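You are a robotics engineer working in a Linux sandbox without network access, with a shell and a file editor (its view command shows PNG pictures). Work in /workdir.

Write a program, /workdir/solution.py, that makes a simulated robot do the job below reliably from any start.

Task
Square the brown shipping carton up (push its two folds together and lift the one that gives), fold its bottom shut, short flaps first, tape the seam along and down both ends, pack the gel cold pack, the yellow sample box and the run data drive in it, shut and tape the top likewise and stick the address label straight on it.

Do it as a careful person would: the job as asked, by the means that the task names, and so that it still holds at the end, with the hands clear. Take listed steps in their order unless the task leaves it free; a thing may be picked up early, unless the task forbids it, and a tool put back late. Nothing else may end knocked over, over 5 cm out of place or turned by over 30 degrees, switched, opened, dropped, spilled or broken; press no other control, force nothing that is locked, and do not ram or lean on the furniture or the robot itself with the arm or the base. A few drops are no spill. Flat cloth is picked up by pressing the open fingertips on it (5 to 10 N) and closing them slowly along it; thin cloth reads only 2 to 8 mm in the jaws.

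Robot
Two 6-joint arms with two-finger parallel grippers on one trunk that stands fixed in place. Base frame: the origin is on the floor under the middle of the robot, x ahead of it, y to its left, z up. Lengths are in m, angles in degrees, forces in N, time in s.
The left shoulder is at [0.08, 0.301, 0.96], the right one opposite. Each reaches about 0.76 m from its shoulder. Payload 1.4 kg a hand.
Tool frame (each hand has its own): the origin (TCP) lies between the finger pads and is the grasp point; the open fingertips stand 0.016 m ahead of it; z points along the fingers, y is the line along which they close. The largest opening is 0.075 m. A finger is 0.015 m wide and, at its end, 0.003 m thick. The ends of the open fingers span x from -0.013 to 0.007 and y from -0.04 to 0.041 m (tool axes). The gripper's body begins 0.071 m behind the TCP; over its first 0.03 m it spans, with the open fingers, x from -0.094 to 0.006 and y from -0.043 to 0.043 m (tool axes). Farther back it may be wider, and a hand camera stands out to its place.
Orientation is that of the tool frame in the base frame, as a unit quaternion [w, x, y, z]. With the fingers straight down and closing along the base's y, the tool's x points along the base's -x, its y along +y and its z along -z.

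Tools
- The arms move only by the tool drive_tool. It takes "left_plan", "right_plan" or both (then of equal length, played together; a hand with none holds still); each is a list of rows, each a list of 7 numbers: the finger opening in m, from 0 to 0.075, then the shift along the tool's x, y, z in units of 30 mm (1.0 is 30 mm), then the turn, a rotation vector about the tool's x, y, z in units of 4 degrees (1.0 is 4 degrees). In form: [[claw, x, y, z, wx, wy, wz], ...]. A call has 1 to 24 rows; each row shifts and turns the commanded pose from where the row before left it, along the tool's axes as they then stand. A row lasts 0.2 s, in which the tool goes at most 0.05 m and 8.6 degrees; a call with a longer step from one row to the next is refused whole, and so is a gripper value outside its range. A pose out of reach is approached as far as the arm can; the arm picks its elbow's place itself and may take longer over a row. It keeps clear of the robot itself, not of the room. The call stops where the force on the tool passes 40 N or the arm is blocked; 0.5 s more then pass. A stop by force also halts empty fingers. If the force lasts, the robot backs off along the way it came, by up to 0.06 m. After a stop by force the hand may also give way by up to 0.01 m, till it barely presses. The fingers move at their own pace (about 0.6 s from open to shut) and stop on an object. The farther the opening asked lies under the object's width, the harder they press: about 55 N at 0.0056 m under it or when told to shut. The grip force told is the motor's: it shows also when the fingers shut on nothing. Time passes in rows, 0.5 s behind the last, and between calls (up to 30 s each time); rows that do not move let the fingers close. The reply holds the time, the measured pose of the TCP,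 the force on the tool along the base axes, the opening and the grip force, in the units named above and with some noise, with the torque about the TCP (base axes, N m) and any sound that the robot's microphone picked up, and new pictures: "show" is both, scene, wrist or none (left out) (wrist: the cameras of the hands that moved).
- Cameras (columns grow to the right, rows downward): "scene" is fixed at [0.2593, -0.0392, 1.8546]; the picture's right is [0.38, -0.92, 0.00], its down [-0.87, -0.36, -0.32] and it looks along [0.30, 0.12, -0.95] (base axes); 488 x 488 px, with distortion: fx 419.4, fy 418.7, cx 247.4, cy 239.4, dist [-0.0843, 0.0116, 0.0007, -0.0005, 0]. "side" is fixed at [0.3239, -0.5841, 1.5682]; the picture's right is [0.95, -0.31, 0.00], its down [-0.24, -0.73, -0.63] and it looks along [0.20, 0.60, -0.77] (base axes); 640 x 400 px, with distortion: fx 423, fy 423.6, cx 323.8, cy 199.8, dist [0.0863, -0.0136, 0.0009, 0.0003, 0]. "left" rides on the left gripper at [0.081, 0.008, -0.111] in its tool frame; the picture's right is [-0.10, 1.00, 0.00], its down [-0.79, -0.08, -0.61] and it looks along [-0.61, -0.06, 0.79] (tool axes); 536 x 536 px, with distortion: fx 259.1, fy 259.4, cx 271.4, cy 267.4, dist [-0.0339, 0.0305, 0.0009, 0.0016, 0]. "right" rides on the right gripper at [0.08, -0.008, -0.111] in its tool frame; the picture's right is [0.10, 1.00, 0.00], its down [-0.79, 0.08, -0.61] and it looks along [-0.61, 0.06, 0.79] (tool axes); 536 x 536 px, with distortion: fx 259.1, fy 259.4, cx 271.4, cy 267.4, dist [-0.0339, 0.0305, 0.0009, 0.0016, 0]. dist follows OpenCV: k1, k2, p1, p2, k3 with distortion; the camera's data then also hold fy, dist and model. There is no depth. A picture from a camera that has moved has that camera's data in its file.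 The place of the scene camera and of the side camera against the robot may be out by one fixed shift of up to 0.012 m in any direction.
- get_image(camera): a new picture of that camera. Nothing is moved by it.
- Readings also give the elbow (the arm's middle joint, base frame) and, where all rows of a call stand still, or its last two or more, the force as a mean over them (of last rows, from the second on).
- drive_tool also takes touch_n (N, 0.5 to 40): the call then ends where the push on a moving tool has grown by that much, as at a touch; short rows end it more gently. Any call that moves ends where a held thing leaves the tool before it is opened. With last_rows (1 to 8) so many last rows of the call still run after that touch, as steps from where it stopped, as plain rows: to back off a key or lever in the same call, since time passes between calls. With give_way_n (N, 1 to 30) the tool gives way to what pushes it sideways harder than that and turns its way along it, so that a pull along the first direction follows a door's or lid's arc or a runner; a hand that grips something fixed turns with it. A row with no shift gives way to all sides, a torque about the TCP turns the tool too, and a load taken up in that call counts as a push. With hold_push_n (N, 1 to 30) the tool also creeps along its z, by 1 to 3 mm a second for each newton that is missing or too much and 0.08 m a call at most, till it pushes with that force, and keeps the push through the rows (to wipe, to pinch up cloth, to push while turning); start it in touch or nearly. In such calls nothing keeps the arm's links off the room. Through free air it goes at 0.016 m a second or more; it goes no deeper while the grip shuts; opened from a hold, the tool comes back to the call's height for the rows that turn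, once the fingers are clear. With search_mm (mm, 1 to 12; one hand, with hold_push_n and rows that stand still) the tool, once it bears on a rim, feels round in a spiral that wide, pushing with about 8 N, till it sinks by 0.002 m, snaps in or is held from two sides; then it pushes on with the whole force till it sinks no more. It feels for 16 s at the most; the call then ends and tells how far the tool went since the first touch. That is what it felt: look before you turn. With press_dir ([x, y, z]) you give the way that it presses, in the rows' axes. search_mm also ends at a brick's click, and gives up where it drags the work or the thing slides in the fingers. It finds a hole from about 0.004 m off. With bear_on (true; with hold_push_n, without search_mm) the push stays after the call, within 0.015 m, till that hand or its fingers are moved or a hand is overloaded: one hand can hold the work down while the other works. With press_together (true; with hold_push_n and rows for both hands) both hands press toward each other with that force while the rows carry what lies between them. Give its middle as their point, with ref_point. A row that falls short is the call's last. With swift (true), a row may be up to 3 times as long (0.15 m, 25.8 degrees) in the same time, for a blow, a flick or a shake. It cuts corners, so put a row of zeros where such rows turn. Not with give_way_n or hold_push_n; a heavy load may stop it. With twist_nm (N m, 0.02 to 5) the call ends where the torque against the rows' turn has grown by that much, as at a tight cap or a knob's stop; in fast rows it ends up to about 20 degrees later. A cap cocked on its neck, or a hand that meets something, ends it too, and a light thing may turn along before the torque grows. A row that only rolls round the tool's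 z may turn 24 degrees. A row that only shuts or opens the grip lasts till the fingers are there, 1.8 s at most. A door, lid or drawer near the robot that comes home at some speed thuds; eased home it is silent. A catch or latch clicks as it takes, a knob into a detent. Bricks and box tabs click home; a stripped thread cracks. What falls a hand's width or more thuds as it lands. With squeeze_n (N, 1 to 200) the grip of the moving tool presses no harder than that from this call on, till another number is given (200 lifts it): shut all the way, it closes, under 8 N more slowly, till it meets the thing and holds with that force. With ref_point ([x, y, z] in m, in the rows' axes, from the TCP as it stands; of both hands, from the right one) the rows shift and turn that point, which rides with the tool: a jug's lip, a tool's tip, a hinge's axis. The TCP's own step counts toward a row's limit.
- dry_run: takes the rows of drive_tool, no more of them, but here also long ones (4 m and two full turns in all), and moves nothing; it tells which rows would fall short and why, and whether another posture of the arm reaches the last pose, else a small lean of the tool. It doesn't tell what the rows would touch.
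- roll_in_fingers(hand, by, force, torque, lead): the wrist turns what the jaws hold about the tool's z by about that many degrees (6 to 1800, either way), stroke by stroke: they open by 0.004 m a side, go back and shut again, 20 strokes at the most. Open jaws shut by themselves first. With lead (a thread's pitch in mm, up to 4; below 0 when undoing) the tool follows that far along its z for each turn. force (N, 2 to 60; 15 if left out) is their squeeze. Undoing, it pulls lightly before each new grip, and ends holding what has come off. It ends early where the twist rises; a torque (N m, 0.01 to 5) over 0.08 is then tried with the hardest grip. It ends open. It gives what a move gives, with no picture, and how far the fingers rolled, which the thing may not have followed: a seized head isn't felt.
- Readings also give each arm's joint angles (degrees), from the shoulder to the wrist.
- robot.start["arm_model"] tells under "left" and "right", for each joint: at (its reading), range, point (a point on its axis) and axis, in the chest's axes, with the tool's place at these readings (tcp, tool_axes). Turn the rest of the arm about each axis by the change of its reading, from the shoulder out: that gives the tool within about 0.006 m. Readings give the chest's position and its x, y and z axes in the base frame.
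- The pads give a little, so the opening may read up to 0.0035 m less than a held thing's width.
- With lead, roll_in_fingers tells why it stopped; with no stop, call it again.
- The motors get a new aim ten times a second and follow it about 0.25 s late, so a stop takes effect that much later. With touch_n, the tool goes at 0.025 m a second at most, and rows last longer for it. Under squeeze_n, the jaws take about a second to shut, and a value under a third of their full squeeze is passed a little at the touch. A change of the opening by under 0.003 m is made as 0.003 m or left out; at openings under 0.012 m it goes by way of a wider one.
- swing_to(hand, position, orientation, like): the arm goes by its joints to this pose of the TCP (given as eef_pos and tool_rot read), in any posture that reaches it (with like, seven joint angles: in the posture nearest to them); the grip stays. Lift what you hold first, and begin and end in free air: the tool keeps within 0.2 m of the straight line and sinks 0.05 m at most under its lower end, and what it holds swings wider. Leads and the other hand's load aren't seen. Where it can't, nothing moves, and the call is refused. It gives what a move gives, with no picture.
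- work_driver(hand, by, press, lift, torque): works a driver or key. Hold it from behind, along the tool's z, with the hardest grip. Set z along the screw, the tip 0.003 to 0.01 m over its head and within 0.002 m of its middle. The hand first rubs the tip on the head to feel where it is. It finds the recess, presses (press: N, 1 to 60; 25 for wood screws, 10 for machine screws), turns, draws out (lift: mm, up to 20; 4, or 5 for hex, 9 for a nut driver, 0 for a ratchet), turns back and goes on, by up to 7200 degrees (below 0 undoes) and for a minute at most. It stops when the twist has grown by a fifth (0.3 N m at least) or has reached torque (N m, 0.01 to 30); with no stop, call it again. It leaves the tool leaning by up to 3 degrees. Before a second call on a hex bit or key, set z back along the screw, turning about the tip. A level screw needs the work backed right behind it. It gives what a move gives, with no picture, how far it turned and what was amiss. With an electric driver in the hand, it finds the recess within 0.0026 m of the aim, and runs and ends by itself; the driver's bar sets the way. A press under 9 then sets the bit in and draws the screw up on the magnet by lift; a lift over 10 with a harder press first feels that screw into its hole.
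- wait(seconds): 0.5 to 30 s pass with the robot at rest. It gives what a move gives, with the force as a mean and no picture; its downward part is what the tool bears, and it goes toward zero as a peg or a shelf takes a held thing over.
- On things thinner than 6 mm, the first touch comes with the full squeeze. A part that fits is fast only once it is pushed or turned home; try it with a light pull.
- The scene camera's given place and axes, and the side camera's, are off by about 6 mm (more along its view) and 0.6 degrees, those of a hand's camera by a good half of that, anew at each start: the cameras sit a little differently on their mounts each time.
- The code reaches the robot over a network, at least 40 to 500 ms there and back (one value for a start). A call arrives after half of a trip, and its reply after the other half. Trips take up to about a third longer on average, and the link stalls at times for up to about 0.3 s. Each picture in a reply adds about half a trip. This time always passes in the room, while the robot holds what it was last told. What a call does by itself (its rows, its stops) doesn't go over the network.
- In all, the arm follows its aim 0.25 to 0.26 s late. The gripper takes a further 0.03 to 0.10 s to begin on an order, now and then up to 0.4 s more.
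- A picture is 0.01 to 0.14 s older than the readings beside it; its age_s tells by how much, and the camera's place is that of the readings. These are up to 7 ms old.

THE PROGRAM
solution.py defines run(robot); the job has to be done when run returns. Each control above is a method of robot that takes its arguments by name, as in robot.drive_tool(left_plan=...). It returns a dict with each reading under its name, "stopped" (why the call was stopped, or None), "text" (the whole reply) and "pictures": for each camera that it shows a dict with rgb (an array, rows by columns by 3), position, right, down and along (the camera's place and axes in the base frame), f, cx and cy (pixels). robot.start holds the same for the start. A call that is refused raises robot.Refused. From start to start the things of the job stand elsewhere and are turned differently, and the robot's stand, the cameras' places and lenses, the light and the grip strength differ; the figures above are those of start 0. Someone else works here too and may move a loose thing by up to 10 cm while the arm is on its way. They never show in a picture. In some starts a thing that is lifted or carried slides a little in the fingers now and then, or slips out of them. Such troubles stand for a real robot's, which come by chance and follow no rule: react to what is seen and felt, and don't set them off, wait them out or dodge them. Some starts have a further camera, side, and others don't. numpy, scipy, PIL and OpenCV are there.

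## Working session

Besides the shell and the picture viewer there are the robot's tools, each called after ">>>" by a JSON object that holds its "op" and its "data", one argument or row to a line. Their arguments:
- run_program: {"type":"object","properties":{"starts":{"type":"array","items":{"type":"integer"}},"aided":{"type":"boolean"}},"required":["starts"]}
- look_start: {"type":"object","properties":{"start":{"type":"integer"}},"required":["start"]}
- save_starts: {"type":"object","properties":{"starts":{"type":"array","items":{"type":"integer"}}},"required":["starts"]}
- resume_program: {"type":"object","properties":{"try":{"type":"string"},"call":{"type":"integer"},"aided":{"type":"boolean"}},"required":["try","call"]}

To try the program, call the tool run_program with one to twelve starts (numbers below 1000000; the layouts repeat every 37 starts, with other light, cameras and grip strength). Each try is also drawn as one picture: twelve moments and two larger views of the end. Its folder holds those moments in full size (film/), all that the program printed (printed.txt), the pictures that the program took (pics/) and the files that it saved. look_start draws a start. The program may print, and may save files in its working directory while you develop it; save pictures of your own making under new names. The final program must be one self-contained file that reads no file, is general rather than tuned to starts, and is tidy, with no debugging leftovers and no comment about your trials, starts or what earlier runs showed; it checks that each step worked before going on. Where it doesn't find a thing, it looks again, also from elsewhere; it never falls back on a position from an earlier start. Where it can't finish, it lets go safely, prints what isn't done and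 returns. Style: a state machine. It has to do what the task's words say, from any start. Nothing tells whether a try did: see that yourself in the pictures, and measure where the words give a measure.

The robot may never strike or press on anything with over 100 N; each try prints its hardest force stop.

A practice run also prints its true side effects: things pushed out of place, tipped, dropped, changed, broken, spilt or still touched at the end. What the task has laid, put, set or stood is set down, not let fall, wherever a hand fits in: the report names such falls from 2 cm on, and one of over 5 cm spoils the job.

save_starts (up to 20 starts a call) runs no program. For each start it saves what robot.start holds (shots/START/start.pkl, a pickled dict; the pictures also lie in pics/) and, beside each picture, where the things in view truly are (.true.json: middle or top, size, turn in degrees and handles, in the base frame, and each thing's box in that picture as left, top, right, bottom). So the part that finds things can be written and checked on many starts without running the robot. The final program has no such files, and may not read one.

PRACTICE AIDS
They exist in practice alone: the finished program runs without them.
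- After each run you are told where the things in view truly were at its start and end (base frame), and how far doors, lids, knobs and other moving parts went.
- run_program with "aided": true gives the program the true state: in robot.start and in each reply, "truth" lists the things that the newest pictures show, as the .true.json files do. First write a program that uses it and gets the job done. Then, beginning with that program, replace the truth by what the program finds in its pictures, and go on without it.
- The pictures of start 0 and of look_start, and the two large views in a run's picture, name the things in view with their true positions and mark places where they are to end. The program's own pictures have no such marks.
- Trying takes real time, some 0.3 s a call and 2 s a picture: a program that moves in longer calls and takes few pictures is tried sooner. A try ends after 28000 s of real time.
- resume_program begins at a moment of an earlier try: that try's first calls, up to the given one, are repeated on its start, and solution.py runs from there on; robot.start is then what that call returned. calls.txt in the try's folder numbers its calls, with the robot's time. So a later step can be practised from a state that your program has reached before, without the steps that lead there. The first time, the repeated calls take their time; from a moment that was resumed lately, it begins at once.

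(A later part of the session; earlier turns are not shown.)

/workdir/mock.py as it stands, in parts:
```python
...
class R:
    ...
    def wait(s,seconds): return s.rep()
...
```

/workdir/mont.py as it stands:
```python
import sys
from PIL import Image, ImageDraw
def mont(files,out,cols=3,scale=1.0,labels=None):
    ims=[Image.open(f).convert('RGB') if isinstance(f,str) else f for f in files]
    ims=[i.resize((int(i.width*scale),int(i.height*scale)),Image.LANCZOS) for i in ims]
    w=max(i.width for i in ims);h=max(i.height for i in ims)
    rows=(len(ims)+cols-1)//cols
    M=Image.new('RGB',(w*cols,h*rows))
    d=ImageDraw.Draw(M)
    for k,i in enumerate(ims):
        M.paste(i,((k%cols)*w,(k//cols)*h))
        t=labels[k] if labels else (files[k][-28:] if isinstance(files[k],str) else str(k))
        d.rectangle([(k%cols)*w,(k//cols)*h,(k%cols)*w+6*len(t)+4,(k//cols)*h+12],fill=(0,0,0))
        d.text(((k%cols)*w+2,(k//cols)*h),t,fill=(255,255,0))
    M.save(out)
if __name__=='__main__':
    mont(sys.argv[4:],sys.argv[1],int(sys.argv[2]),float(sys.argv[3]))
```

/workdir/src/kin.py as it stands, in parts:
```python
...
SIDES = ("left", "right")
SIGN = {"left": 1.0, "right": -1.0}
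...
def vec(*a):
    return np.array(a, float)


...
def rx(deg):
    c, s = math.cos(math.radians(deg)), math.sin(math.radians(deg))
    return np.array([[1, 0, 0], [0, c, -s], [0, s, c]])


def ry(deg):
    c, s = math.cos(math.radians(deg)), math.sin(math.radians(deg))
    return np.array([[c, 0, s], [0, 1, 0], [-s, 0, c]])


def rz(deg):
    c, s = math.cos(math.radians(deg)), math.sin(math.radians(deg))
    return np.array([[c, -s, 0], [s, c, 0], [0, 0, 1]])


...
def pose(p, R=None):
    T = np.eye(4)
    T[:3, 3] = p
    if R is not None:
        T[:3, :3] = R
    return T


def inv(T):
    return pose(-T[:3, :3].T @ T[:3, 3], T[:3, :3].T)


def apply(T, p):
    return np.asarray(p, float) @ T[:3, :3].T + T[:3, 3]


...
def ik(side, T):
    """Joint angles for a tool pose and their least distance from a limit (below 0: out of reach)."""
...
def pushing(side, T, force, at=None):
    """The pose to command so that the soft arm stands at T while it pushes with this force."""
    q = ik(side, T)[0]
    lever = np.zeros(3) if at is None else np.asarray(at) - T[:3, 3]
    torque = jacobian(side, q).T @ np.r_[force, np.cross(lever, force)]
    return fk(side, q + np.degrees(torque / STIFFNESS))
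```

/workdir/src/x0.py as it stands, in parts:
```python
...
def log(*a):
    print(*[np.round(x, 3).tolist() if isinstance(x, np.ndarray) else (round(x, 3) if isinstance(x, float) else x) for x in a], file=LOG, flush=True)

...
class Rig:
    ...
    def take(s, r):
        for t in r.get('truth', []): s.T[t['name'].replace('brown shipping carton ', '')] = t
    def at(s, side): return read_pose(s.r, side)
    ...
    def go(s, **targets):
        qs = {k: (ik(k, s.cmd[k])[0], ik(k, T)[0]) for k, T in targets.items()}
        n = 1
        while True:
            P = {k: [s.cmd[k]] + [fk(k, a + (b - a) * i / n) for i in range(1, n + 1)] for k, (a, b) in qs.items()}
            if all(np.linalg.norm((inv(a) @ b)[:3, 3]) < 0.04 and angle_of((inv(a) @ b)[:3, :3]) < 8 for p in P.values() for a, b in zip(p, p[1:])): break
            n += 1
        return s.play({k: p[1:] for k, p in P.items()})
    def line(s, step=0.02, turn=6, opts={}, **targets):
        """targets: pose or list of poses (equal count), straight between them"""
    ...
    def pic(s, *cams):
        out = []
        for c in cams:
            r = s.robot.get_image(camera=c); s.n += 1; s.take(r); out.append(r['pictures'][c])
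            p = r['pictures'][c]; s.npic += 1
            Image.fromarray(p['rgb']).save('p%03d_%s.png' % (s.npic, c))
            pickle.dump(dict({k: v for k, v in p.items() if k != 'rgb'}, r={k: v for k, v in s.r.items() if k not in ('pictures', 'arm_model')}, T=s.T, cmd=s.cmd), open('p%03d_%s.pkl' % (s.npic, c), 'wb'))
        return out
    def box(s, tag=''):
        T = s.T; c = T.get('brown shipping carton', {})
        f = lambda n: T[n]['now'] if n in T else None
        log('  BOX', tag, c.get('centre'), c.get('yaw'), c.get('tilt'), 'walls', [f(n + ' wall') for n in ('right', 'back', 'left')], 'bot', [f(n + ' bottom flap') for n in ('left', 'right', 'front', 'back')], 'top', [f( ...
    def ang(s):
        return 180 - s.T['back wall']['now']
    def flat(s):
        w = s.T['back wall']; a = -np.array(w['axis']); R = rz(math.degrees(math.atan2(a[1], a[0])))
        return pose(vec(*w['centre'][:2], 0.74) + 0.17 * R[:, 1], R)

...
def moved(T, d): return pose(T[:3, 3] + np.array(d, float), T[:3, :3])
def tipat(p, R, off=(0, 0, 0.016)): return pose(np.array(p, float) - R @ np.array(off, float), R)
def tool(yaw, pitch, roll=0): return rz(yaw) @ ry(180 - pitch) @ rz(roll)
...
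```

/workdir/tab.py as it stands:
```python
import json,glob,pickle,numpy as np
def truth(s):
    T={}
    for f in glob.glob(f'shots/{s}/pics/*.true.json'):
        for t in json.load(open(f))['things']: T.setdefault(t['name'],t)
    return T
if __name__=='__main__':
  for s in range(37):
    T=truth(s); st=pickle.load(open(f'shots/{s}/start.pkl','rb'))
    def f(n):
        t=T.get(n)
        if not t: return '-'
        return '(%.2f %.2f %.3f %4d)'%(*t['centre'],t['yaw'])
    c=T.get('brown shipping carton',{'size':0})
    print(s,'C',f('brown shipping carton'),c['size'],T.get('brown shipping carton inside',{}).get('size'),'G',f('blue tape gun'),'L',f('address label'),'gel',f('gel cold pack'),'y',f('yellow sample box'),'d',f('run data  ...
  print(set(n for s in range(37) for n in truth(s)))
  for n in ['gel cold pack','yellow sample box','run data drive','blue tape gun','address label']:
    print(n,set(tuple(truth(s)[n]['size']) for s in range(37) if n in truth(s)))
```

```bash
cd /workdir && cat src/x0.py src/e1.py mock.py l.sh m.sh b.sh
```

```text
import json, pickle, time
from PIL import Image
LOG = open('log.txt', 'w')
def log(*a):
    print(*[np.round(x, 3).tolist() if isinstance(x, np.ndarray) else (round(x, 3) if isinstance(x, float) else x) for x in a], file=LOG, flush=True)

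def read_pose(r, side):
    w, x, y, z = r[side + "_tool_rot"]
    return pose(r[side + "_eef_pos"], Rotation.from_quat([x, y, z, w]).as_matrix())

def read_q(r, side):
    return np.delete(np.array(r[side + "_joint angles"], float), 2)

class Rig:
    def __init__(s, robot):
        s.robot = robot; s.r = robot.start; s.n = 0
        s.cmd = {k: read_pose(s.r, k) for k in SIDES}
        s.claw = {k: 0.075 for k in SIDES}
        s.T = {}; s.take(s.r); s.npic = 0
    def take(s, r):
        for t in r.get('truth', []): s.T[t['name'].replace('brown shipping carton ', '')] = t
    def at(s, side): return read_pose(s.r, side)
    def rows(s, side, poses):
        out = []; T = s.cmd[side]
        for P in poses:
            D = inv(T) @ P
            out.append([s.claw[side], *(D[:3, 3] / 0.03), *(np.degrees(rotvec(D[:3, :3])) / 4)])
            T = P
        s.cmd[side] = T
        return [[float(v) for v in r] for r in out]
    def play(s, paths, **kw):
        n = max(len(p) for p in paths.values())
        paths = {k: list(p) + [p[-1]] * (n - len(p)) for k, p in paths.items()}
        for k, p in paths.items():
            m = [ik(k, T)[1] for T in p]
            if min(m) < 1: log('!! margin', k, float(min(m)), ik(k, p[int(np.argmin(m))])[0].round())
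        first = dict(s.cmd)
        for i in range(0, n, 24):
            s.r = s.robot.drive_tool(**{k + '_plan': s.rows(k, p[i:i + 24]) for k, p in paths.items()}, **kw)
            s.n += 1; s.take(s.r)
            extra = [l for l in s.r['text'].split('\n') if not l.startswith(('time', 'left_', 'right_', 'chest', 'stops so')) and 'allow a turn' not in l]
            if extra: log('  >>', [e[:200] for e in extra])
            if s.r['stopped'] or any('out of reach' in l for l in extra):
                import re
                m = re.search(r'row (\d+)', s.r['stopped'] or ' '.join(extra)); j = i + int(m.group(1)) - 1 if m else i
                for k, p in paths.items():
                    if s.r['stopped'] and "on the row's line" in s.r['stopped']:
                        a, b = (p[j - 1] if j else first[k]), p[j]; d = (b - a)[:3, 3]
                        t = np.dot((s.at(k) - a)[:3, 3], d) / max(d @ d, 1e-12)
                        s.cmd[k] = pose(a[:3, 3] + t * d, blend(a, b, min(1, max(0, t)))[:3, :3])
                    else: s.cmd[k] = s.at(k)
                if s.r['stopped']:
                    for k in SIDES:
                        if k not in paths: s.cmd[k] = s.at(k)
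                return False
        return True
    def stat(s, tag='', sides=SIDES, dq=False):
        log(tag, '#%d' % s.n, *[x for k in sides for x in (k[0], s.at(k)[:3, 3], 'e', ((s.at(k) - s.cmd[k])[:3, 3] * 1000).round(), 'F', np.array(s.r[k + '_wrist_force']).round(), 'w', s.r[k + '_grip_width'], *(['dq', (read_q(s.r, k) - ik(k, s.cmd[k])[0]).round(1)] if dq else []))])
    def go(s, **targets):
        qs = {k: (ik(k, s.cmd[k])[0], ik(k, T)[0]) for k, T in targets.items()}
        n = 1
        while True:
            P = {k: [s.cmd[k]] + [fk(k, a + (b - a) * i / n) for i in range(1, n + 1)] for k, (a, b) in qs.items()}
            if all(np.linalg.norm((inv(a) @ b)[:3, 3]) < 0.04 and angle_of((inv(a) @ b)[:3, :3]) < 8 for p in P.values() for a, b in zip(p, p[1:])): break
            n += 1
        return s.play({k: p[1:] for k, p in P.items()})
    def line(s, step=0.02, turn=6, opts={}, **targets):
        """targets: pose or list of poses (equal count), straight between them"""
        targets = {k: (v if isinstance(v, list) else [v]) for k, v in targets.items()}
        P = {k: [] for k in targets}; cur = dict(s.cmd)
        for j in range(max(len(v) for v in targets.values())):
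            nxt = {k: v[min(j, len(v) - 1)] for k, v in targets.items()}
            n = max(max(math.ceil(np.linalg.norm((nxt[k] - cur[k])[:3, 3]) / step - 1e-6), math.ceil(angle_of(cur[k][:3, :3].T @ nxt[k][:3, :3]) / turn - 1e-6), 1) for k in nxt)
            for k in nxt:
                P[k] += [blend(cur[k], nxt[k], i / n) for i in range(1, n + 1)]; cur[k] = nxt[k]
        return s.play(P, **opts)
    def grip(s, side, w, **kw):
        s.claw[side] = w
        return s.play({side: [s.cmd[side]] * 2}, **kw)
    def pic(s, *cams):
        out = []
        for c in cams:
            r = s.robot.get_image(camera=c); s.n += 1; s.take(r); out.append(r['pictures'][c])
            p = r['pictures'][c]; s.npic += 1
            Image.fromarray(p['rgb']).save('p%03d_%s.png' % (s.npic, c))
            pickle.dump(dict({k: v for k, v in p.items() if k != 'rgb'}, r={k: v for k, v in s.r.items() if k not in ('pictures', 'arm_model')}, T=s.T, cmd=s.cmd), open('p%03d_%s.pkl' % (s.npic, c), 'wb'))
        return out
    def box(s, tag=''):
        T = s.T; c = T.get('brown shipping carton', {})
        f = lambda n: T[n]['now'] if n in T else None
        log('  BOX', tag, c.get('centre'), c.get('yaw'), c.get('tilt'), 'walls', [f(n + ' wall') for n in ('right', 'back', 'left')], 'bot', [f(n + ' bottom flap') for n in ('left', 'right', 'front', 'back')], 'top', [f(n + ' top flap') for n in ('left', 'right', 'front', 'back')])
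    def ang(s):
        return 180 - s.T['back wall']['now']
    def flat(s):
        w = s.T['back wall']; a = -np.array(w['axis']); R = rz(math.degrees(math.atan2(a[1], a[0])))
        return pose(vec(*w['centre'][:2], 0.74) + 0.17 * R[:, 1], R)

def shifted(F, d): return F @ pose(d)
def moved(T, d): return pose(T[:3, 3] + np.array(d, float), T[:3, :3])
def tipat(p, R, off=(0, 0, 0.016)): return pose(np.array(p, float) - R @ np.array(off, float), R)
def tool(yaw, pitch, roll=0): return rz(yaw) @ ry(180 - pitch) @ rz(roll)
CAM = {'left': pose([0.081, 0.008, -0.111], axes([-0.61, -0.06, 0.79], [-0.10, 1.0, 0])), 'right': pose([0.08, -0.008, -0.111], axes([-0.61, 0.06, 0.79], [0.10, 1.0, 0]))}

def run(robot):
    g = Rig(robot); g.claw['left'] = 0.0; g.claw['right'] = 0.0
    g.go(left=pose((0.3, 0.4, 0.95), tool(0, 10)), right=pose((0.3, -0.2, 0.95), tool(0, 10))); g.pic('scene', 'side')
    F = g.flat()
    def H(side, y, z, t=0, f=0, fz=0):
        s = SIGN[side]; p = apply(F, [0, y, z])
        return pushing(side, tipat(p, F[:3, :3] @ rx(-s * t) @ ry(180 - 8)), F[:3, :3] @ vec(0, -s * f, -fz), p)
    def st(tag):
        o = [tag, g.ang(), 'backz', g.T['back wall']['centre'][2]]
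        for k in SIDES:
            T = inv(F) @ g.at(k); o += [k[0], (apply(T, [0, 0, 0.016]) * 1000).round(), round(math.degrees(math.asin(-SIGN[k] * T[1, 2]))), np.round(g.r[k + '_wrist_force'])]
        log(*o)
    L = lambda *a, **k: H('left', *a, **k); Rr = lambda *a, **k: H('right', *a, **k)
    g.go(left=L(0.0, 0.10), right=Rr(-0.28, 0.15))
    g.line(left=L(0.0, 0.03)); g.line(left=L(0.0, 0.011, fz=12), step=0.01)
    g.line(left=L(0.075, 0.011, fz=12, f=-6), step=0.01)
    g.line(left=L(0.075, 0.06)); F = g.flat()
    for tl, tr in [(20, -5), (30, 10), (5, -15)]:
        log('tilts', tl, tr)
        g.line(left=L(0.135, 0.04, tl), right=Rr(-0.305, 0.04, tr))
        g.line(left=L(0.135, 0, tl, fz=3), right=Rr(-0.305, 0, tr, fz=3), step=0.006)
        for f, z in ((9, 0), (9, 0.012), (13, 0.016), (17, 0.02), (21, 0.024), (21, 0.035)):
            g.line(left=L(0.123, 0, tl, f * 0.8, 2), right=Rr(-0.293, z, tr, f, 2 if z == 0 else -0.5), step=0.01, turn=2); st((f, z))
            if g.ang() > 8: break
        if g.ang() > 8: break
        g.line(left=L(0.14, 0.004, tl), right=Rr(-0.31, 0.004, tr)); g.pic('scene'); F = g.flat()
    else: return
    for a in (15, 22, 30, 40, 50, 60, 75, 90, 105, 120):
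        f = np.interp(a, [15, 40], [10, 4])
        y = -0.123 - 0.17 * math.cos(math.radians(a)); z = 0.17 * math.sin(math.radians(a)) - 0.006 - min(a, 40) / 40 * 0.015
        g.line(right=Rr(y, z, tr + a / 120 * 45, f), left=L(0.123, 0, max(tl, a - 60), f, 3), step=0.008); st(a)
        if a in (60, 120): g.pic('scene', 'side'); g.box()
    g.line(right=moved(g.cmd['right'], -0.10 * F[:3, 1]), step=0.01); st('back')
    g.line(right=moved(g.cmd['right'], vec(0, -0.08, 0.05)), step=0.01); g.pic('scene', 'side'); g.box()
    robot.wait(seconds=10); g.n += 1; g.pic('scene'); g.box()
"""perfect-tracking stand-in: only to check reach and syntax before a real try"""
import sys,os,pickle,glob,json,importlib.util,numpy as np
from tab import truth
from scipy.spatial.transform import Rotation as Ro
arg=sys.argv[1]
if arg.isdigit():
    st=pickle.load(open(f'shots/{arg}/start.pkl','rb')); st['truth']=list(truth(int(arg)).values())
else:
    d=pickle.load(open(arg,'rb')); st=dict(d['r']); st['truth']=list(d['T'].values()); st['pictures']=pickle.load(open('shots/0/start.pkl','rb'))['pictures']
src=open('solution.py').read()
os.makedirs('/tmp/mk',exist_ok=True); os.chdir('/tmp/mk')
S={'__name__':'s'}; exec(compile(src,'solution.py','exec'),S)
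class R:
    class Refused(Exception): pass
    start=st
    def __init__(s): s.T={k:S['read_pose'](st,k) for k in ('left','right')}; s.t=0; s.w={'left':.075,'right':.075}
    def rep(s):
        r=dict(st); r['text']='time'; r['time']=round(s.t,1); r['stopped']=None
        for k,T in s.T.items():
            x,y,z,w=Ro.from_matrix(T[:3,:3]).as_quat(); r[k+'_eef_pos']=list(T[:3,3]); r[k+'_tool_rot']=[w,x,y,z]
            r[k+'_joint angles']=list(np.insert(S['ik'](k,T)[0],2,0)); r[k+'_grip_width']=s.w[k]
        return r
    def drive_tool(s,**kw):
        for k in s.T:
            for row in kw.get(k+'_plan',[]):
                assert np.linalg.norm(row[1:4])*.03<=.05 and (np.linalg.norm(row[4:])*4<=8.6), row
                s.T[k]=s.T[k]@S['pose'](np.array(row[1:4])*.03,Ro.from_rotvec(np.radians(np.array(row[4:])*4)).as_matrix()); s.w[k]=row[0]
        s.t+=.7+.2*len(kw.get('left_plan') or kw.get('right_plan'))
        return s.rep()
    def get_image(s,camera): return s.rep()
    def wait(s,seconds): return s.rep()
S['run'](R())
L=open('log.txt').read().split('\n')
print('\n'.join(l for l in L if '!!' in l or len(sys.argv)>2) or 'ok')
#!/bin/bash
cd /workdir; d=$(ls -d runs/${1}* | tail -1); echo $d; sed 's/ w 0.075//g; s/\.0,/,/g; s/\.0\]/]/g; s/, / /g; s/-0 /0 /g; s/None/-/g; s/ 0\./ ./g; s/\[0\./[./g' $d/log.txt | cut -c1-250
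#!/bin/bash
# m.sh run cols scale ids...   (ids: numbers of my own pictures, or a camera name for all of it)
cd /workdir; d=$(ls -d runs/$1_*); c=$2; s=$3; shift 3; f=""
for i in "$@"; do if [[ $i =~ ^[0-9]+$ ]]; then f="$f $(ls $d/p$(printf %03d $i)_*.png)"; else f="$f $(ls $d/p[0-9]*_$i.png)"; fi; done
python3 mont.py v/a.png $c $s $f
#!/bin/sh
cd /workdir; cat src/kin.py src/x0.py "$@" > solution.py; python3 -m py_compile solution.py
```

View /workdir/start0/pics/000_side.png

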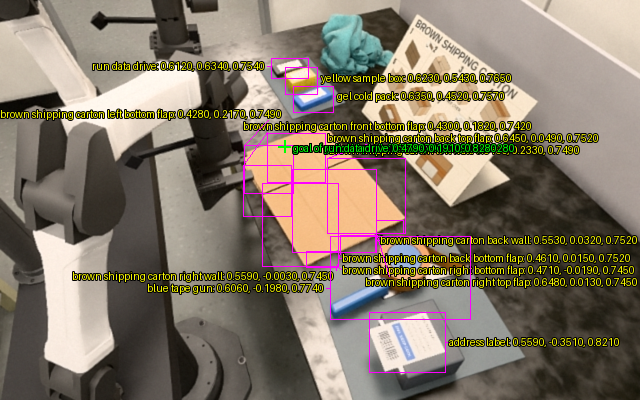

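```bash
cd /workdir && ./l.sh && python3 -c "
from tab import truth
import json
t=truth(22)
for k,v in t.items(): print(k, {a:b for a,b in v.items() if a not in ('name','box')})
" | cut -c1-420; ls runs
```

```text
runs/010_start22
tilts 20 -5
(9 0) 2.0 backz .752 l [-1 128 0] 20 [0 11 6] r [-9 -292 2] -4 [-3 -10 1]
(9 .012) 2.0 backz .754 l [-1 128 0] 19 [-1 10 6] r [-10 -292 7] -5 [0 -6 -2]
(13 .016) 2.0 backz .759 l [-1 127 0] 20 [-1 13 5] r [-12 -290 14] -5 [-2 -11 -0]
(17 .02) 2.0 backz .762 l [-1 126 -0] 20 [0 17 6] r [-13 -289 19] -4 [-2 -14 -1]
(21 .024) 2.0 backz .767 l [-1 126 -0] 20 [-3 17 5] r [-16 -288 25] -4 [2 -13 -2]
(21 .035) 2.0 backz .775 l [-1 126 -0] 20 [-2 18 6] r [-17 -286 36] -4 [-1 -15 -1]
tilts 30 10
(9 0) 2.0 backz .751 l [0 127 -1] 30 [1 10 4] r [-7 -290 4] 11 [-2 -9 4]
(9 .012) 2.0 backz .753 l [0 127 -1] 30 [0 10 4] r [-10 -290 7] 10 [-1 -6 -2]
(13 .016) 2.0 backz .756 l [1 126 -1] 30 [-1 13 2] r [-11 -289 13] 10 [0 -9 -2]
(17 .02) 2.0 backz .761 l [1 125 -1] 30 [0 14 3] r [-16 -288 19] 10 [-2 -15 -2]
(21 .024) 2.0 backz .764 l [1 124 -1] 30 [0 18 5] r [-20 -287 23] 10 [-3 -17 -1]
(21 .035) 2.0 backz .772 l [1 124 -1] 30 [0 18 5] r [-20 -287 35] 10 [-2 -15 -2]
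tilts 5 -15
(9 0) 2.0 backz .752 l [-2 130 0] 4 [0 11 4] r [-6 -293 3] -15 [-2 -10 0]
(9 .012) 2.0 backz .755 l [-2 130 0] 4 [0 11 5] r [-8 -293 8] -15 [0 -7 -1]
(13 .016) 2.0 backz .758 l [-2 129 0] 4 [0 13 7] r [-10 -292 13] -15 [-1 -10 -2]
(17 .02) 2.0 backz .764 l [-2 128 0] 4 [1 15 5] r [-13 -290 22] -15 [4 -8 -1]
(21 .024) 2.0 backz .767 l [-2 127 0] 4 [0 18 6] r [-16 -289 26] -15 [-1 -17 -1]
(21 .035) 2.0 backz .777 l [-2 127 0] 4 [-1 18 6] r [-16 -288 39] -14 [-1 -15 -0]
gel cold pack {'centre': [0.412, 0.656, 0.757], 'size': [0.115, 0.056, 0.024], 'yaw': 142.0, 'tilt': 0, 'foot_top_z': [0.745, 0.769]}
brown shipping carton inside {'top': [0.323, 0.219, 0.828], 'size': [0.228, 0.158], 'yaw': -91.0}
yellow sample box {'centre': [0.348, 0.59, 0.765], 'size': [0.085, 0.056, 0.04], 'yaw': 139.0, 'tilt': 0, 'foot_top_z': [0.745, 0.785]}
run data drive {'centre': [0.284, 0.524, 0.754], 'size': [0.11, 0.054, 0.018], 'yaw': 135.0, 'tilt': 0, 'foot_top_z': [0.745, 0.763]}
address label {'centre': [0.4, -0.3, 0.821], 'size': [0.076, 0.114, 0.0], 'yaw': -85.0, 'tilt': 0, 'foot_top_z': [0.82, 0.821]}
brown shipping carton back bottom flap {'centre': [0.272, 0.049, 0.752], 'handles': [[0.237, 0.011, 0.752]], 'moves': 'turns', 'axis': [-0.01, -1.0, 0.0], 'pivot': [0.315, 0.049, 0.752], 'now': 0.0, 'shut_open': [90.0, 0.0]}
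brown shipping carton back wall {'centre': [0.366, 0.048, 0.752], 'moves': 'turns', 'axis': [-1.0, 0.01, 0.0], 'pivot': [0.364, -0.072, 0.75], 'now': 178.0, 'shut_open': [90.0, 0.0]}
brown shipping carton left bottom flap {'centre': [0.278, 0.254, 0.749], 'handles': [[0.243, 0.227, 0.75]], 'moves': 'turns', 'axis': [-0.01, -1.0, 0.03], 'pivot': [0.321, 0.254, 0.749], 'now': 0.0, 'shut_open': [90.0, 0.0]}
brown shipping carton front bottom flap {'centre': [0.273, 0.219, 0.742], 'handles': [[0.239, 0.259, 0.742]], 'moves': 'turns', 'axis': [0.01, 1.0, 0.0], 'pivot': [0.317, 0.219, 0.742], 'now': 0.0, 'shut_open': [90.0, 0.0]}
brown shipping carton right top flap {'centre': [0.455, 0.012, 0.745], 'handles': [[0.49, 0.012, 0.745]], 'moves': 'turns', 'axis': [-0.01, -1.0, 0.03], 'pivot': [0.412, 0.013, 0.745], 'now': -0.0, 'shut_open': [90.0, 0.0]}
brown shipping carton back top flap {'centre': [0.459, 0.047, 0.752], 'handles': [[0.494, 0.047, 0.752]], 'moves': 'turns', 'axis': [0.01, 1.0, 0.0], 'pivot': [0.416, 0.048, 0.752], 'now': 0.0, 'shut_open': [90.0, 0.0]}
brown shipping carton left wall {'centre': [0.368, 0.253, 0.749], 'moves': 'turns', 'axis': [-1.0, 0.01, 0.0], 'pivot': [0.367, 0.168, 0.75], 'now': 2.0, 'shut_open': [90.0, 0.0]}
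blue tape gun {'centre': [0.43, -0.142, 0.774], 'size': [0.307, 0.125, 0.058], 'yaw': 15.0, 'tilt': 0, 'foot_top_z': [0.745, 0.803], 'handles': [[0.344, -0.184, 0.774]]}
brown shipping carton left top flap {'centre': [0.458, 0.253, 0.749], 'handles': [[0.492, 0.252, 0.749]], 'moves': 'turns', 'axis': [0.01, 1.0, -0.03], 'pivot': [0.414, 0.253, 0.749], 'now': 0.0, 'shut_open': [90.0, 0.0]}
brown shipping carton front top flap {'centre': [0.461, 0.217, 0.742], 'handles': [[0.496, 0.217, 0.742]], 'moves': 'turns', 'axis': [-0.01, -1.0, 0.0], 'pivot': [0.418, 0.218, 0.742], 'now': 0.0, 'shut_open': [90.0, 0.0]}
packing tool board {'centre': [0.448, -0.22, 0.742], 'size': [0.29, 0.34, 0.005], 'yaw': -85.0, 'tilt': 0, 'foot_top_z': [0.74, 0.745]}
003_start0
004_start32
005_start30
006_start3
007_start32
008_start3
009_start22
010_start22
```

```bash
cd /workdir && ./l.sh 009; ls runs/009_start22 runs/009_start22/film | head -50; ls runs/006_start3 | head -40
```

```text
runs/009_start22
  BOX  - - - walls [- 178 2] bot [0 - 0 0] top [0 0 0 0]
press #6 l [.358 .22 .766] e [10 -3 16] F [-1 1 12] w .0 dq [-0.2 -2.7 -1.1 1.6 -0.4 -0.2]
drag #7 l [.36 .293 .766] e [12 -24 14] F [2 -6 12] w .0 dq [1.4 -2.2 -1.7 1.9 -5.5 1.7]
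  BOX  - - - walls [- 178 2] bot [0 - 0 0] top [0 0 0 0]
down #10 l [.371 .421 .756] e [4 1 5] F [0 0 2] w .0 r [.353 -0.022 .757] e [3 2 8] F [-1 -2 5] w .0
8 #11 l [.37 .414 .756] e [13 43 5] F [-1 10 8] w .0 r [.347 -0.007 .758] e [-9 -41 -6] F [-2 -8 2] w .0
  BOX  - - - walls [- 178 2] bot [0 - 0 0] top [0 0 0 0]
16 #12 l [.37 .412 .756] e [23 76 -0] F [-1 18 7] w .0 r [.342 -0.004 .76] e [-15 -83 -23] F [-4 -16 0] w .0
  BOX  - - - walls [- 178 2] bot [0 - 0 0] top [0 0 0 0]
24 #13 l [.369 .41 .755] e [34 106 -9] F [-1 24 5] w .0 r [.339 -0.001 .764] e [-16 -123 -43] F [0 -19 0] w .0
  BOX  - - - walls [- 176.6 3.4] bot [0 - 0 0] top [0 0 0 0]
32 #14 l [.367 .406 .754] e [43 133 -22] F [-2 28 6] w .0 r [.332 .001 .766] e [-17 -160 -71] F [1 -24 1] w .0
  BOX  - - - walls [- 176.2 3.8] bot [0 - 0 0] top [0 0 0 0]
  >> ['stops so far: 1' 'stopped in row 7 (right hand): the arm was blocked (hand on something outside); the commanded pose is now the measured one']
lift #16 l [.372 .416 .756] e [48 143 -20] F [1 2 3] w .0 r [.322 -0.006 .799] e [0 0 0] F [0 -1 -0] w .0
  BOX  - - - walls [2 178 2] bot [.1 0 0 .1] top [.1 .1 0 .2]
  >> ['stops so far: 1']
  >> ['stops so far: 1']
  >> ['stops so far: 1']
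down #20 l [.417 .541 .82] e [45 116 72] F [-2 -2 0] w .0 r [.332 -0.01 .763] e [11 15 14] F [-1 -1 5] w .0
  >> ['stops so far: 1']
8 #21 l [.408 .508 .8] e [49 131 47] F [0 0 2] w .0 r [.34 .039 .772] e [6 6 4] F [-3 -2 1] w .0
  BOX  - - - walls [2 178 2] bot [.1 0 0 .1] top [.1 .1 0 .2]
  >> ['stops so far: 1']
16 #22 l [.397 .477 .789] e [49 133 27] F [0 0 -0] w .0 r [.345 .08 .79] e [6 4 -0] F [1 0 -0] w .0
  BOX  - - - walls [2 178 2] bot [.1 0 0 .1] top [.1 .1 0 .2]
  >> ['stops so far: 1']
24 #23 l [.384 .445 .779] e [47 132 5] F [-1 0 0] w .0 r [.348 .118 .813] e [6 1 -6] F [0 0 -1] w .0
  BOX  - - - walls [2 178 2] bot [.1 0 0 .1] top [.1 .1 0 .2]
  >> ['stops so far: 1']
32 #24 l [.373 .415 .775] e [46 130 -13] F [0 0 0] w .0 r [.347 .156 .849] e [7 0 -3] F [0 1 -1] w .0
  BOX  - - - walls [2 178 2] bot [.1 0 0 .1] top [.1 .1 0 .2]
  >> ['stops so far: 1']
lift #26 l [.373 .415 .775] e [46 130 -13] F [0 0 1] w .0 r [.345 .154 .88] e [9 2 -3] F [0 0 -2] w .0
  BOX  - - - walls [2 178 2] bot [.1 0 0 .1] top [.1 .1 0 .2]
  >> ['stops so far: 1']
  >> ['stops so far: 1']
  >> ['stops so far: 1']
down #30 l [.421 .538 .821] e [44 116 70] F [-1 -1 1] w .0 r [.324 -0.001 .762] e [9 17 14] F [-3 -3 7] w .0
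  >> ['stops so far: 1']
8 #31 l [.415 .51 .794] e [53 135 49] F [-2 -1 0] w .0 r [.336 .046 .777] e [7 8 5] F [-2 -2 0] w .0
  BOX  - - - walls [2 178 2] bot [.1 0 0 .1] top [.1 .1 0 .2]
  >> ['stops so far: 1']
16 #32 l [.4 .482 .771] e [52 142 28] F [-3 -1 1] w .0 r [.342 .082 .797] e [5 3 -2] F [-2 -3 0] w .0
  BOX  - - - walls [2 178 2] bot [.1 0 0 .1] top [.1 .1 0 .2]
  >> ['stops so far: 1']
24 #33 l [.392 .462 .759] e [59 155 14] F [-2 1 3] w .0 r [.347 .118 .827] e [7 1 -4] F [-1 0 -2] w .0
  BOX  - - - walls [2 178 2] bot [.1 0 0 .1] top [.1 .1 0 .2]
  >> ['stops so far: 1']
32 #34 l [.39 .459 .757] e [74 183 6] F [0 5 7] w .0 r [.347 .152 .866] e [8 1 -2] F [0 1 -1] w .0
  BOX  - - - walls [2 178 2] bot [.1 0 0 .1] top [.1 .1 0 .2]
  >> ['stops so far: 1']
lift #36 l [.39 .459 .757] e [74 183 6] F [0 4 8] w .0 r [.344 .15 .898] e [8 1 -3] F [0 -1 -2] w .0
  BOX  - - - walls [2 178 2] bot [.1 0 0 .1] top [.1 .1 0 .2]
  >> ['stops so far: 1']
runs/009_start22:
calls.txt
film
film.png
log.txt
p001_scene.pkl
p001_scene.png
p002_side.pkl
p002_side.png
p003_right.pkl
p003_right.png
p004_scene.pkl
p004_scene.png
p005_right.pkl
p005_right.png
p006_scene.pkl
p006_scene.png
p007_right.pkl
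p007_right.png
p008_scene.pkl
p008_scene.png
pics
printed.txt
solution.py

runs/009_start22/film:
00_0s.png
01_3s.png
02_13s.png
03_20s.png
04_32s.png
05_36s.png
06_49s.png
07_56s.png
08_62s.png
09_68s.png
10_78s.png
11_78s.png
calls.txt
film
film.png
log.txt
p001_scene.pkl
p001_scene.png
p002_left.pkl
p002_left.png
p003_right.pkl
p003_right.png
p004_scene.pkl
p004_scene.png
p005_scene.pkl
p005_scene.png
p006_side.pkl
p006_side.png
p007_scene.pkl
p007_scene.png
p008_side.pkl
p008_side.png
p009_scene.pkl
p009_scene.png
p010_side.pkl
p010_side.png
p011_scene.pkl
p011_scene.png
p012_side.pkl
p012_side.png
p013_scene.pkl
p013_scene.png
p014_side.pkl
p014_side.png
p015_scene.pkl
p015_scene.png
p016_side.pkl
p016_side.png
p017_scene.pkl
p017_scene.png
pics
printed.txt
```

```bash
cd /workdir && cat > src/e1.py <<'EOF'

def run(robot):
    g = Rig(robot); g.claw['left'] = 0.0; g.claw['right'] = 0.0
    g.go(left=pose((0.3, 0.4, 0.95), tool(0, 10)), right=pose((0.3, -0.2, 0.95), tool(0, 10))); g.pic('scene', 'side')
    F = g.flat()
    def H(side, y, z, t=0, f=0, fz=0):
        s = SIGN[side]; p = apply(F, [0, y, z])
        return pushing(side, tipat(p, F[:3, :3] @ rx(-s * t) @ ry(180 - 8)), F[:3, :3] @ vec(0, -s * f, -fz), p)
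    def st(tag):
        o = [tag, g.ang(), 'backz', g.T['back wall']['centre'][2]]
        for k in SIDES:
            T = inv(F) @ g.at(k); o += [k[0], (apply(T, [0, 0, 0.016]) * 1000).round(), round(math.degrees(math.asin(-SIGN[k] * T[1, 2]))), np.round(g.r[k + '_wrist_force'])]
        log(*o)
    L = lambda *a, **k: H('left', *a, **k); Rr = lambda *a, **k: H('right', *a, **k)
    g.go(left=L(0.0, 0.10), right=Rr(-0.28, 0.15))
    g.line(left=L(0.0, 0.03)); g.line(left=L(0.0, 0.011, fz=12), step=0.01)
    g.line(left=L(0.075, 0.011, fz=12, f=-6), step=0.01)
    g.line(left=L(0.075, 0.06)); F = g.flat()
    for tl, tr, dl in [(10, -5, 6), (10, 25, 6), (25, 25, 6), (40, 40, 4), (-5, 25, 8)]:
        log('tilts', tl, tr)
        g.line(left=L(0.135, 0.04, tl), right=Rr(-0.305, 0.04, tr))
        g.line(left=L(0.135, 0, tl, fz=3), right=Rr(-0.305, 0, tr, fz=3), step=0.006)
        for f, z in ((9, 0), (18, 0.003), (25, 0.006), (25, 0.014), (25, 0.022)):
            g.line(left=L(0.123, 0, tl, f * 0.9, dl), right=Rr(-0.293, z, tr, f, 2 if z == 0 else -0.5), step=0.01, turn=2); st((f, z))
            if g.ang() > 6: break
        if g.ang() > 6: break
        g.line(left=L(0.14, 0.004, tl), right=Rr(-0.31, 0.004, tr)); g.pic('scene'); F = g.flat()
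    else: return
    for a in (10, 15, 22, 30, 40, 50, 60, 75, 90, 105, 120):
        f = np.interp(a, [10, 15, 40], [16, 10, 4])
        y = -0.123 - 0.17 * math.cos(math.radians(a)); z = 0.17 * math.sin(math.radians(a)) - 0.006 - min(a, 40) / 40 * 0.015
        g.line(right=Rr(y, z, tr + a / 120 * 45, f), left=L(0.123, 0, max(tl, a - 60), f, 3), step=0.008); st(a)
        if a in (60, 120): g.pic('scene', 'side'); g.box()
    g.line(right=moved(g.cmd['right'], -0.10 * F[:3, 1]), step=0.01); st('back')
    g.line(right=moved(g.cmd['right'], vec(0, -0.08, 0.05)), step=0.01); g.pic('scene', 'side'); g.box()
    robot.wait(seconds=10); g.n += 1; g.pic('scene'); g.box()
EOF
./b.sh src/e1.py && python3 mock.py 22
```

```text
ok
```

>>> {"op": "run_program", "data": {
  "starts": [22],
  "aided": true
}}

```text
start 22: the program ran to its end; ended at 72 s after 35 calls; force stops 0; side effects: parcel left is still touched; parcel cold is still touched; picture: runs/011_start22/film.png
truly, at the start (base frame, m): gel cold pack middle [0.412, 0.656, 0.757], turned 142.0 degrees; brown shipping carton inside top [0.323, 0.219, 0.828], turned -91.0 degrees; yellow sample box middle [0.348, 0.59, 0.765], turned 139.0 degrees; run data drive middle [0.284, 0.524, 0.754], turned 135.0 degrees; address label middle [0.4, -0.3, 0.821], turned -85.0 degrees; brown shipping carton back bottom flap middle [0.272, 0.049, 0.752], turned to 0.0 degrees (shut 90.0, open 0.0); brown shipping carton back wall middle [0.366, 0.048, 0.752], turned to 178.0 degrees (shut 90.0, open 0.0); brown shipping carton left bottom flap middle [0.278, 0.254, 0.749], turned to 0.0 degrees (shut 90.0, open 0.0); brown shipping carton front bottom flap middle [0.273, 0.219, 0.742],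 turned to 0.0 degrees (shut 90.0, open 0.0); brown shipping carton right top flap middle [0.455, 0.012, 0.745], turned to -0.0 degrees (shut 90.0, open 0.0); brown shipping carton back top flap middle [0.459, 0.047, 0.752], turned to 0.0 degrees (shut 90.0, open 0.0); brown shipping carton left wall middle [0.368, 0.253, 0.749], turned to 2.0 degrees (shut 90.0, open 0.0); blue tape gun middle [0.43, -0.142, 0.774], turned 15.0 degrees; brown shipping carton left top flap middle [0.458, 0.253, 0.749], turned to 0.0 degrees (shut 90.0, open 0.0); brown shipping carton front top flap middle [0.461, 0.217, 0.742], turned to 0.0 degrees (shut 90.0, open 0.0); packing tool board middle [0.448, -0.22, 0.742], turned -85.0 degrees
truly, at the end (base frame, m): brown shipping carton middle [0.373, 0.274, 0.745], turned -93.0 degrees; gel cold pack middle [0.416, 0.659, 0.757], turned 143.0 degrees; brown shipping carton inside top [0.328, 0.275, 0.832], turned -93.0 degrees; yellow sample box middle [0.348, 0.59, 0.765], turned 139.0 degrees; run data drive middle [0.284, 0.524, 0.754], turned 135.0 degrees; address label middle [0.4, -0.3, 0.821], turned -85.0 degrees; brown shipping carton left wall middle [0.378, 0.356, 0.827], turned to 64.0 degrees (shut 90.0, open 0.0); brown shipping carton left bottom flap middle [0.288, 0.362, 0.827], turned to 0.0 degrees (shut 90.0, open 0.0); brown shipping carton left top flap middle [0.467, 0.351, 0.827], turned to -0.0 degrees (shut 90.0, open 0.0); brown shipping carton right wall middle [0.363, 0.114, 0.818], turned to 64.0 degrees (shut 90.0, open 0.0); brown shipping carton back wall middle [0.368, 0.196, 0.9], turned to 116.0 degrees (shut 90.0, open 0.0); brown shipping carton right bottom flap middle [0.273, 0.119, 0.818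], turned to -0.0 degrees (shut 90.0, open 0.0); brown shipping carton right top flap middle [0.453, 0.108, 0.818], turned to -0.0 degrees (shut 90.0, open 0.0); brown shipping carton back bottom flap middle [0.274, 0.201, 0.9], turned to 0.0 degrees (shut 90.0, open 0.0); brown shipping carton front bottom flap middle [0.279, 0.28, 0.745], turned to 0.2 degrees (shut 90.0, open 0.0); brown shipping carton back top flap middle [0.462, 0.19, 0.9], turned to -0.0 degrees (shut 90.0, open 0.0)
truly, parts that move: brown shipping carton back bottom flap turns from 90 (shut) to 0 (open) degrees: 0 at the start, 0 to 0 on the way, 0 at the end; brown shipping carton back wall turns from 90 (shut) to 0 (open) degrees: 178 at the start, 53.5 to 178 on the way, 116 at the end; brown shipping carton left bottom flap turns from 90 (shut) to 0 (open) degrees: 0 at the start, 0 to 0 on the way, 0 at the end; brown shipping carton front bottom flap turns from 90 (shut) to 0 (open) degrees: 0 at the start, 0 to 0.2 on the way, 0.2 at the end; brown shipping carton right top flap turns from 90 (shut) to 0 (open) degrees: -0 at the start, -0 to -0 on the way, -0 at the end; brown shipping carton back top flap turns from 90 (shut) to 0 (open) degrees: 0 at the start, 0 to 0 on the way, -0 at the end; brown shipping carton left wall turns from 90 (shut) to 0 (open) degrees: 2 at the start, 2 to 126.5 on the way, 64 at the end; brown shipping carton left top flap turns from 90 (shut) to 0 (open) degrees: 0 at the start, 0 to 0 on the way, -0 at the end
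```

```bash
cd /workdir && ./l.sh
```

```text
runs/011_start22
tilts 10 -5
(9 0) 2.0 backz .752 l [-1 130 -0] 9 [0 10 10] r [-8 -289 2] -4 [-2 -10 0]
(18 .003) 2.0 backz .754 l [-2 127 -1] 9 [-2 18 10] r [-12 -287 6] -4 [-4 -16 0]
(25 .006) 3.9 backz .757 l [-2 125 -1] 10 [-2 23 9] r [-18 -285 9] -4 [0 -19 -1]
(25 .014) 6.3 backz .764 l [-2 125 -1] 10 [-3 23 9] r [-19 -284 17] -4 [0 -19 -1]
10 9.0 backz .772 l [-1 127 0] 9 [-2 17 8] r [-16 -285 23] -2 [2 -8 -1]
15 9.4 backz .778 l [-1 129 0] 9 [-2 11 7] r [-11 -286 31] 0 [0 -7 -0]
22 9.3 backz .789 l [-1 130 0] 9 [-2 8 5] r [-9 -284 45] 1 [1 -5 -0]
30 9.3 backz .798 l [-1 130 0] 9 [-2 8 5] r [-9 -283 59] 3 [1 -5 -1]
40 9.3 backz .81 l [-1 131 0] 9 [-1 5 2] r [-9 -280 76] 4 [2 -4 -0]
50 9.3 backz .822 l [-1 131 0] 8 [-1 5 2] r [-9 -275 92] 4 [-2 -10 0]
60 46.3 backz .869 l [-1 131 0] 8 [-2 6 2] r [-9 -239 119] 11 [0 -7 4]
  BOX  [.367 .279 .742] -92.0 0 walls [- 133.5 46.5] bot [0 0 .1 0] top [0 0 0 -0]
75 75.4 backz .911 l [-2 132 0] 12 [-3 4 2] r [-3 -164 151] 24 [0 -3 1]
90 83.5 backz .937 l [-1 129 -1] 27 [-3 3 5] r [-2 -121 160] 30 [-1 -3 2]
105 102.3 backz .924 l [-3 129 -2] 42 [-2 2 2] r [-2 -85 149] 33 [1 -4 1]
  >> ['the left forearm leant on something up to 8 N']
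120 126.5 backz .893 l [3 127 3] 57 [-2 -2 3] r [0 -36 139] 41 [-2 -4 1]
  BOX  [.373 .277 .749] -93.0 2 walls [126.5 53.5 126.5] bot [0 0 .1 0] top [0 0 .6 -0]
  >> ['the left forearm leant on something up to 8 N']
back 94.1 backz .92 l [4 126 3] 57 [-4 -3 4] r [-6 -125 132] 41 [3 4 -1]
  >> ['the left forearm leant on something up to 5 N']
  BOX  [.373 .275 .745] -93.0 2 walls [64 116 64] bot [0 0 .2 0] top [0 0 .6 -0]
  BOX  [.373 .274 .745] -93.0 2 walls [64 116 64] bot [0 0 .2 0] top [0 0 .6 -0]
```

```bash
cd /workdir && tail -4 runs/011_start22/calls.txt | cut -c1-200; ./m.sh 011 2 0.8 side
```

```text
32 59.2 s get_image
33 60.1 s get_image
34 71.5 s wait
35 72.0 s get_image
```

View /workdir/v/a.png

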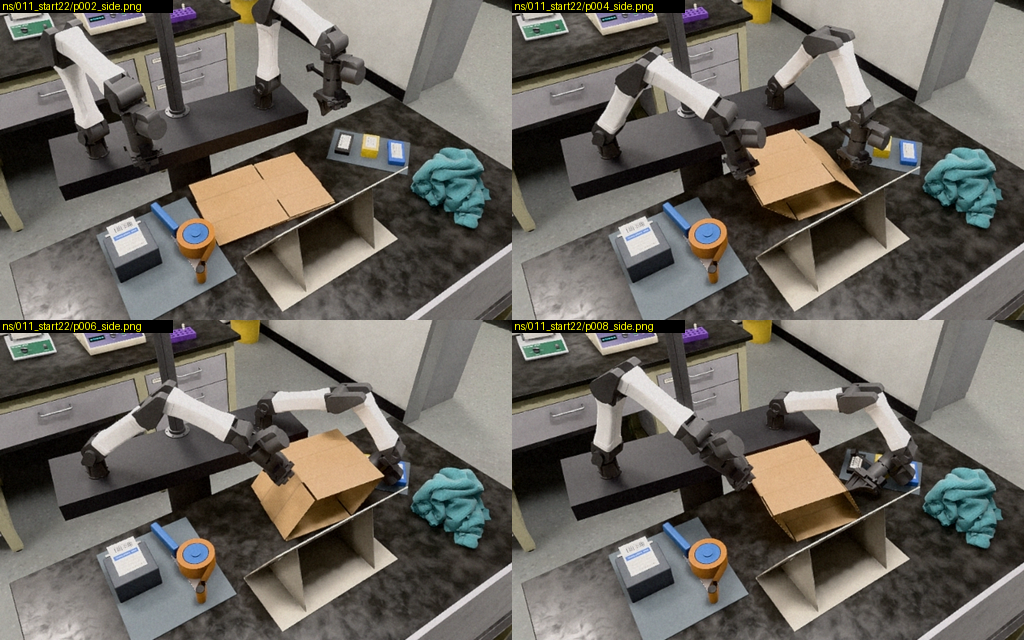

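```bash
cd /workdir && cat >> src/x0.py <<'EOF'

def quat(R):
    x, y, z, w = Rotation.from_matrix(R).as_quat()
    return [float(w), float(x), float(y), float(z)]
def sync(g, side, T):
    g.r = g.robot.swing_to(hand=side, position=[float(v) for v in T[:3, 3]], orientation=quat(T[:3, :3]), like=[float(v) for v in np.insert(ik(side, T)[0], 2, 0)]); g.n += 1; g.cmd[side] = T; g.take(g.r)
def lying(g):
    """frame of the front wall on the table, from the back wall"""
    w = g.T['back wall']; a = -np.array(w['axis']); R = rz(math.degrees(math.atan2(a[1], a[0])))
    return pose(vec(*w['centre'][:2], 0.74) + 0.17 * math.cos(math.radians(g.ang())) * R[:, 1], R)
EOF
cat > src/e2.py <<'EOF'

def run(robot):
    g = Rig(robot); g.claw['left'] = 0.0; g.claw['right'] = 0.0
    g.pic('scene', 'side')
    g.line(left=moved(g.cmd['left'], (0, 0.02, 0.14)))
    sync(g, 'left', pose((0.2, 0.5, 1.0), tool(0, 10)))
    sync(g, 'right', moved(g.at('right'), (0, 0, 0.08)))
    def P(a, dz=0, f=0):
        R = F[:3, :3] @ rx(10) @ ry(180 - 15); c, s = math.cos(math.radians(a)), math.sin(math.radians(a))
        p = apply(F, [0, -0.12 - 0.17 * c + 0.025, 0.17 * s + 0.008 + dz])
        k = math.cos(math.radians(min(a, 100)))
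        return pushing('right', tipat(p, R), F[:3, :3] @ vec(0, f * k + (1 if f else 0), -f), p)
    for top in (100, 135, 150, 165, 175):
        F = lying(g); a0 = g.ang()
        g.go(right=P(a0, 0.04))
        g.line(right=[P(a0, 0, 4)] + [P(a, 0, 4) for a in np.linspace(a0, top, 8)[1:]], step=0.012)
        log('held', top, g.ang(), g.r['right_wrist_force'])
        T = g.cmd['right']
        g.line(right=pose((T[0, 3], T[1, 3], 0.97), T[:3, :3]), step=0.012); g.pic('scene'); g.box(top)
        if g.ang() > 85: break
    g.pic('side')
EOF
./b.sh src/e2.py
```

```text
(no output)
```

>>> {"op": "resume_program", "data": {
  "try": "011_start22",
  "call": 34,
  "aided": true
}}

```text
start 22: the program ran to its end; ended at 136 s after 29 calls; force stops 0; side effects: parcel back bottom is still touched; picture: runs/012_start22/film.png
truly, at the start (base frame, m): gel cold pack middle [0.412, 0.656, 0.757], turned 142.0 degrees; brown shipping carton inside top [0.323, 0.219, 0.828], turned -91.0 degrees; yellow sample box middle [0.348, 0.59, 0.765], turned 139.0 degrees; run data drive middle [0.284, 0.524, 0.754], turned 135.0 degrees; address label middle [0.4, -0.3, 0.821], turned -85.0 degrees; brown shipping carton back bottom flap middle [0.272, 0.049, 0.752], turned to 0.0 degrees (shut 90.0, open 0.0); brown shipping carton back wall middle [0.366, 0.048, 0.752], turned to 178.0 degrees (shut 90.0, open 0.0); brown shipping carton left bottom flap middle [0.278, 0.254, 0.749], turned to 0.0 degrees (shut 90.0, open 0.0); brown shipping carton front bottom flap middle [0.273, 0.219, 0.742], turned to 0.0 degrees (shut 90.0, open 0.0); brown shipping carton right top flap middle [0.455, 0.012, 0.745], turned to -0.0 degrees (shut 90.0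, open 0.0); brown shipping carton back top flap middle [0.459, 0.047, 0.752], turned to 0.0 degrees (shut 90.0, open 0.0); brown shipping carton left wall middle [0.368, 0.253, 0.749], turned to 2.0 degrees (shut 90.0, open 0.0); blue tape gun middle [0.43, -0.142, 0.774], turned 15.0 degrees; brown shipping carton left top flap middle [0.458, 0.253, 0.749], turned to 0.0 degrees (shut 90.0, open 0.0); brown shipping carton front top flap middle [0.461, 0.217, 0.742], turned to 0.0 degrees (shut 90.0, open 0.0); packing tool board middle [0.448, -0.22, 0.742], turned -85.0 degrees
truly, at the end (base frame, m): brown shipping carton middle [0.363, 0.309, 0.742], turned -95.0 degrees; gel cold pack middle [0.416, 0.661, 0.757], turned 142.0 degrees; brown shipping carton inside top [0.318, 0.312, 0.828], turned -95.0 degrees; yellow sample box middle [0.348, 0.593, 0.765], turned 138.0 degrees; run data drive middle [0.283, 0.527, 0.754], turned 135.0 degrees; address label middle [0.4, -0.3, 0.821], turned -85.0 degrees; brown shipping carton back bottom flap middle [0.255, 0.148, 0.762], turned to 0.1 degrees (shut 90.0, open 0.0); brown shipping carton back wall middle [0.349, 0.14, 0.762], turned to 174.3 degrees (shut 90.0, open 0.0); brown shipping carton front bottom flap middle [0.269, 0.316, 0.742], turned to 0.1 degrees (shut 90.0, open 0.0); brown shipping carton right bottom flap middle [0.256, 0.112, 0.75], turned to -0.0 degrees (shut 90.0, open 0.0); brown shipping carton left bottom flap middle [0.276, 0.351, 0.754], turned to 0.1 degrees (shut 90.0, open 0.0); brown shipping carton left wall middle [0.365, 0.344, 0.754], turned to 5.7 degrees (shut 90.0, open 0.0); brown shipping carton back top flap middle [0.442, 0.132, 0.762], turned to 0.0 degrees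 (shut 90.0, open 0.0); brown shipping carton front top flap middle [0.456, 0.301, 0.742], turned to 0.3 degrees (shut 90.0, open 0.0); brown shipping carton right top flap middle [0.436, 0.097, 0.75], turned to 0.0 degrees (shut 90.0, open 0.0); brown shipping carton left top flap middle [0.455, 0.337, 0.754], turned to 0.0 degrees (shut 90.0, open 0.0)
truly, parts that move: brown shipping carton back bottom flap turns from 90 (shut) to 0 (open) degrees: 0 at the start, 0 to 0.1 on the way, 0.1 at the end; brown shipping carton back wall turns from 90 (shut) to 0 (open) degrees: 178 at the start, 53.5 to 178 on the way, 174.3 at the end; brown shipping carton left bottom flap turns from 90 (shut) to 0 (open) degrees: 0 at the start, 0 to 0.1 on the way, 0.1 at the end; brown shipping carton front bottom flap turns from 90 (shut) to 0 (open) degrees: 0 at the start, 0 to 0.2 on the way, 0.1 at the end; brown shipping carton right top flap turns from 90 (shut) to 0 (open) degrees: -0 at the start, -0 to -0 on the way, 0 at the end; brown shipping carton back top flap turns from 90 (shut) to 0 (open) degrees: 0 at the start, 0 to 0 on the way, 0 at the end; brown shipping carton left wall turns from 90 (shut) to 0 (open) degrees: 2 at the start, 2 to 126.5 on the way, 5.7 at the end; brown shipping carton left top flap turns from 90 (shut) to 0 (open) degrees: 0 at the start, 0 to 0 on the way, 0 at the end
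```

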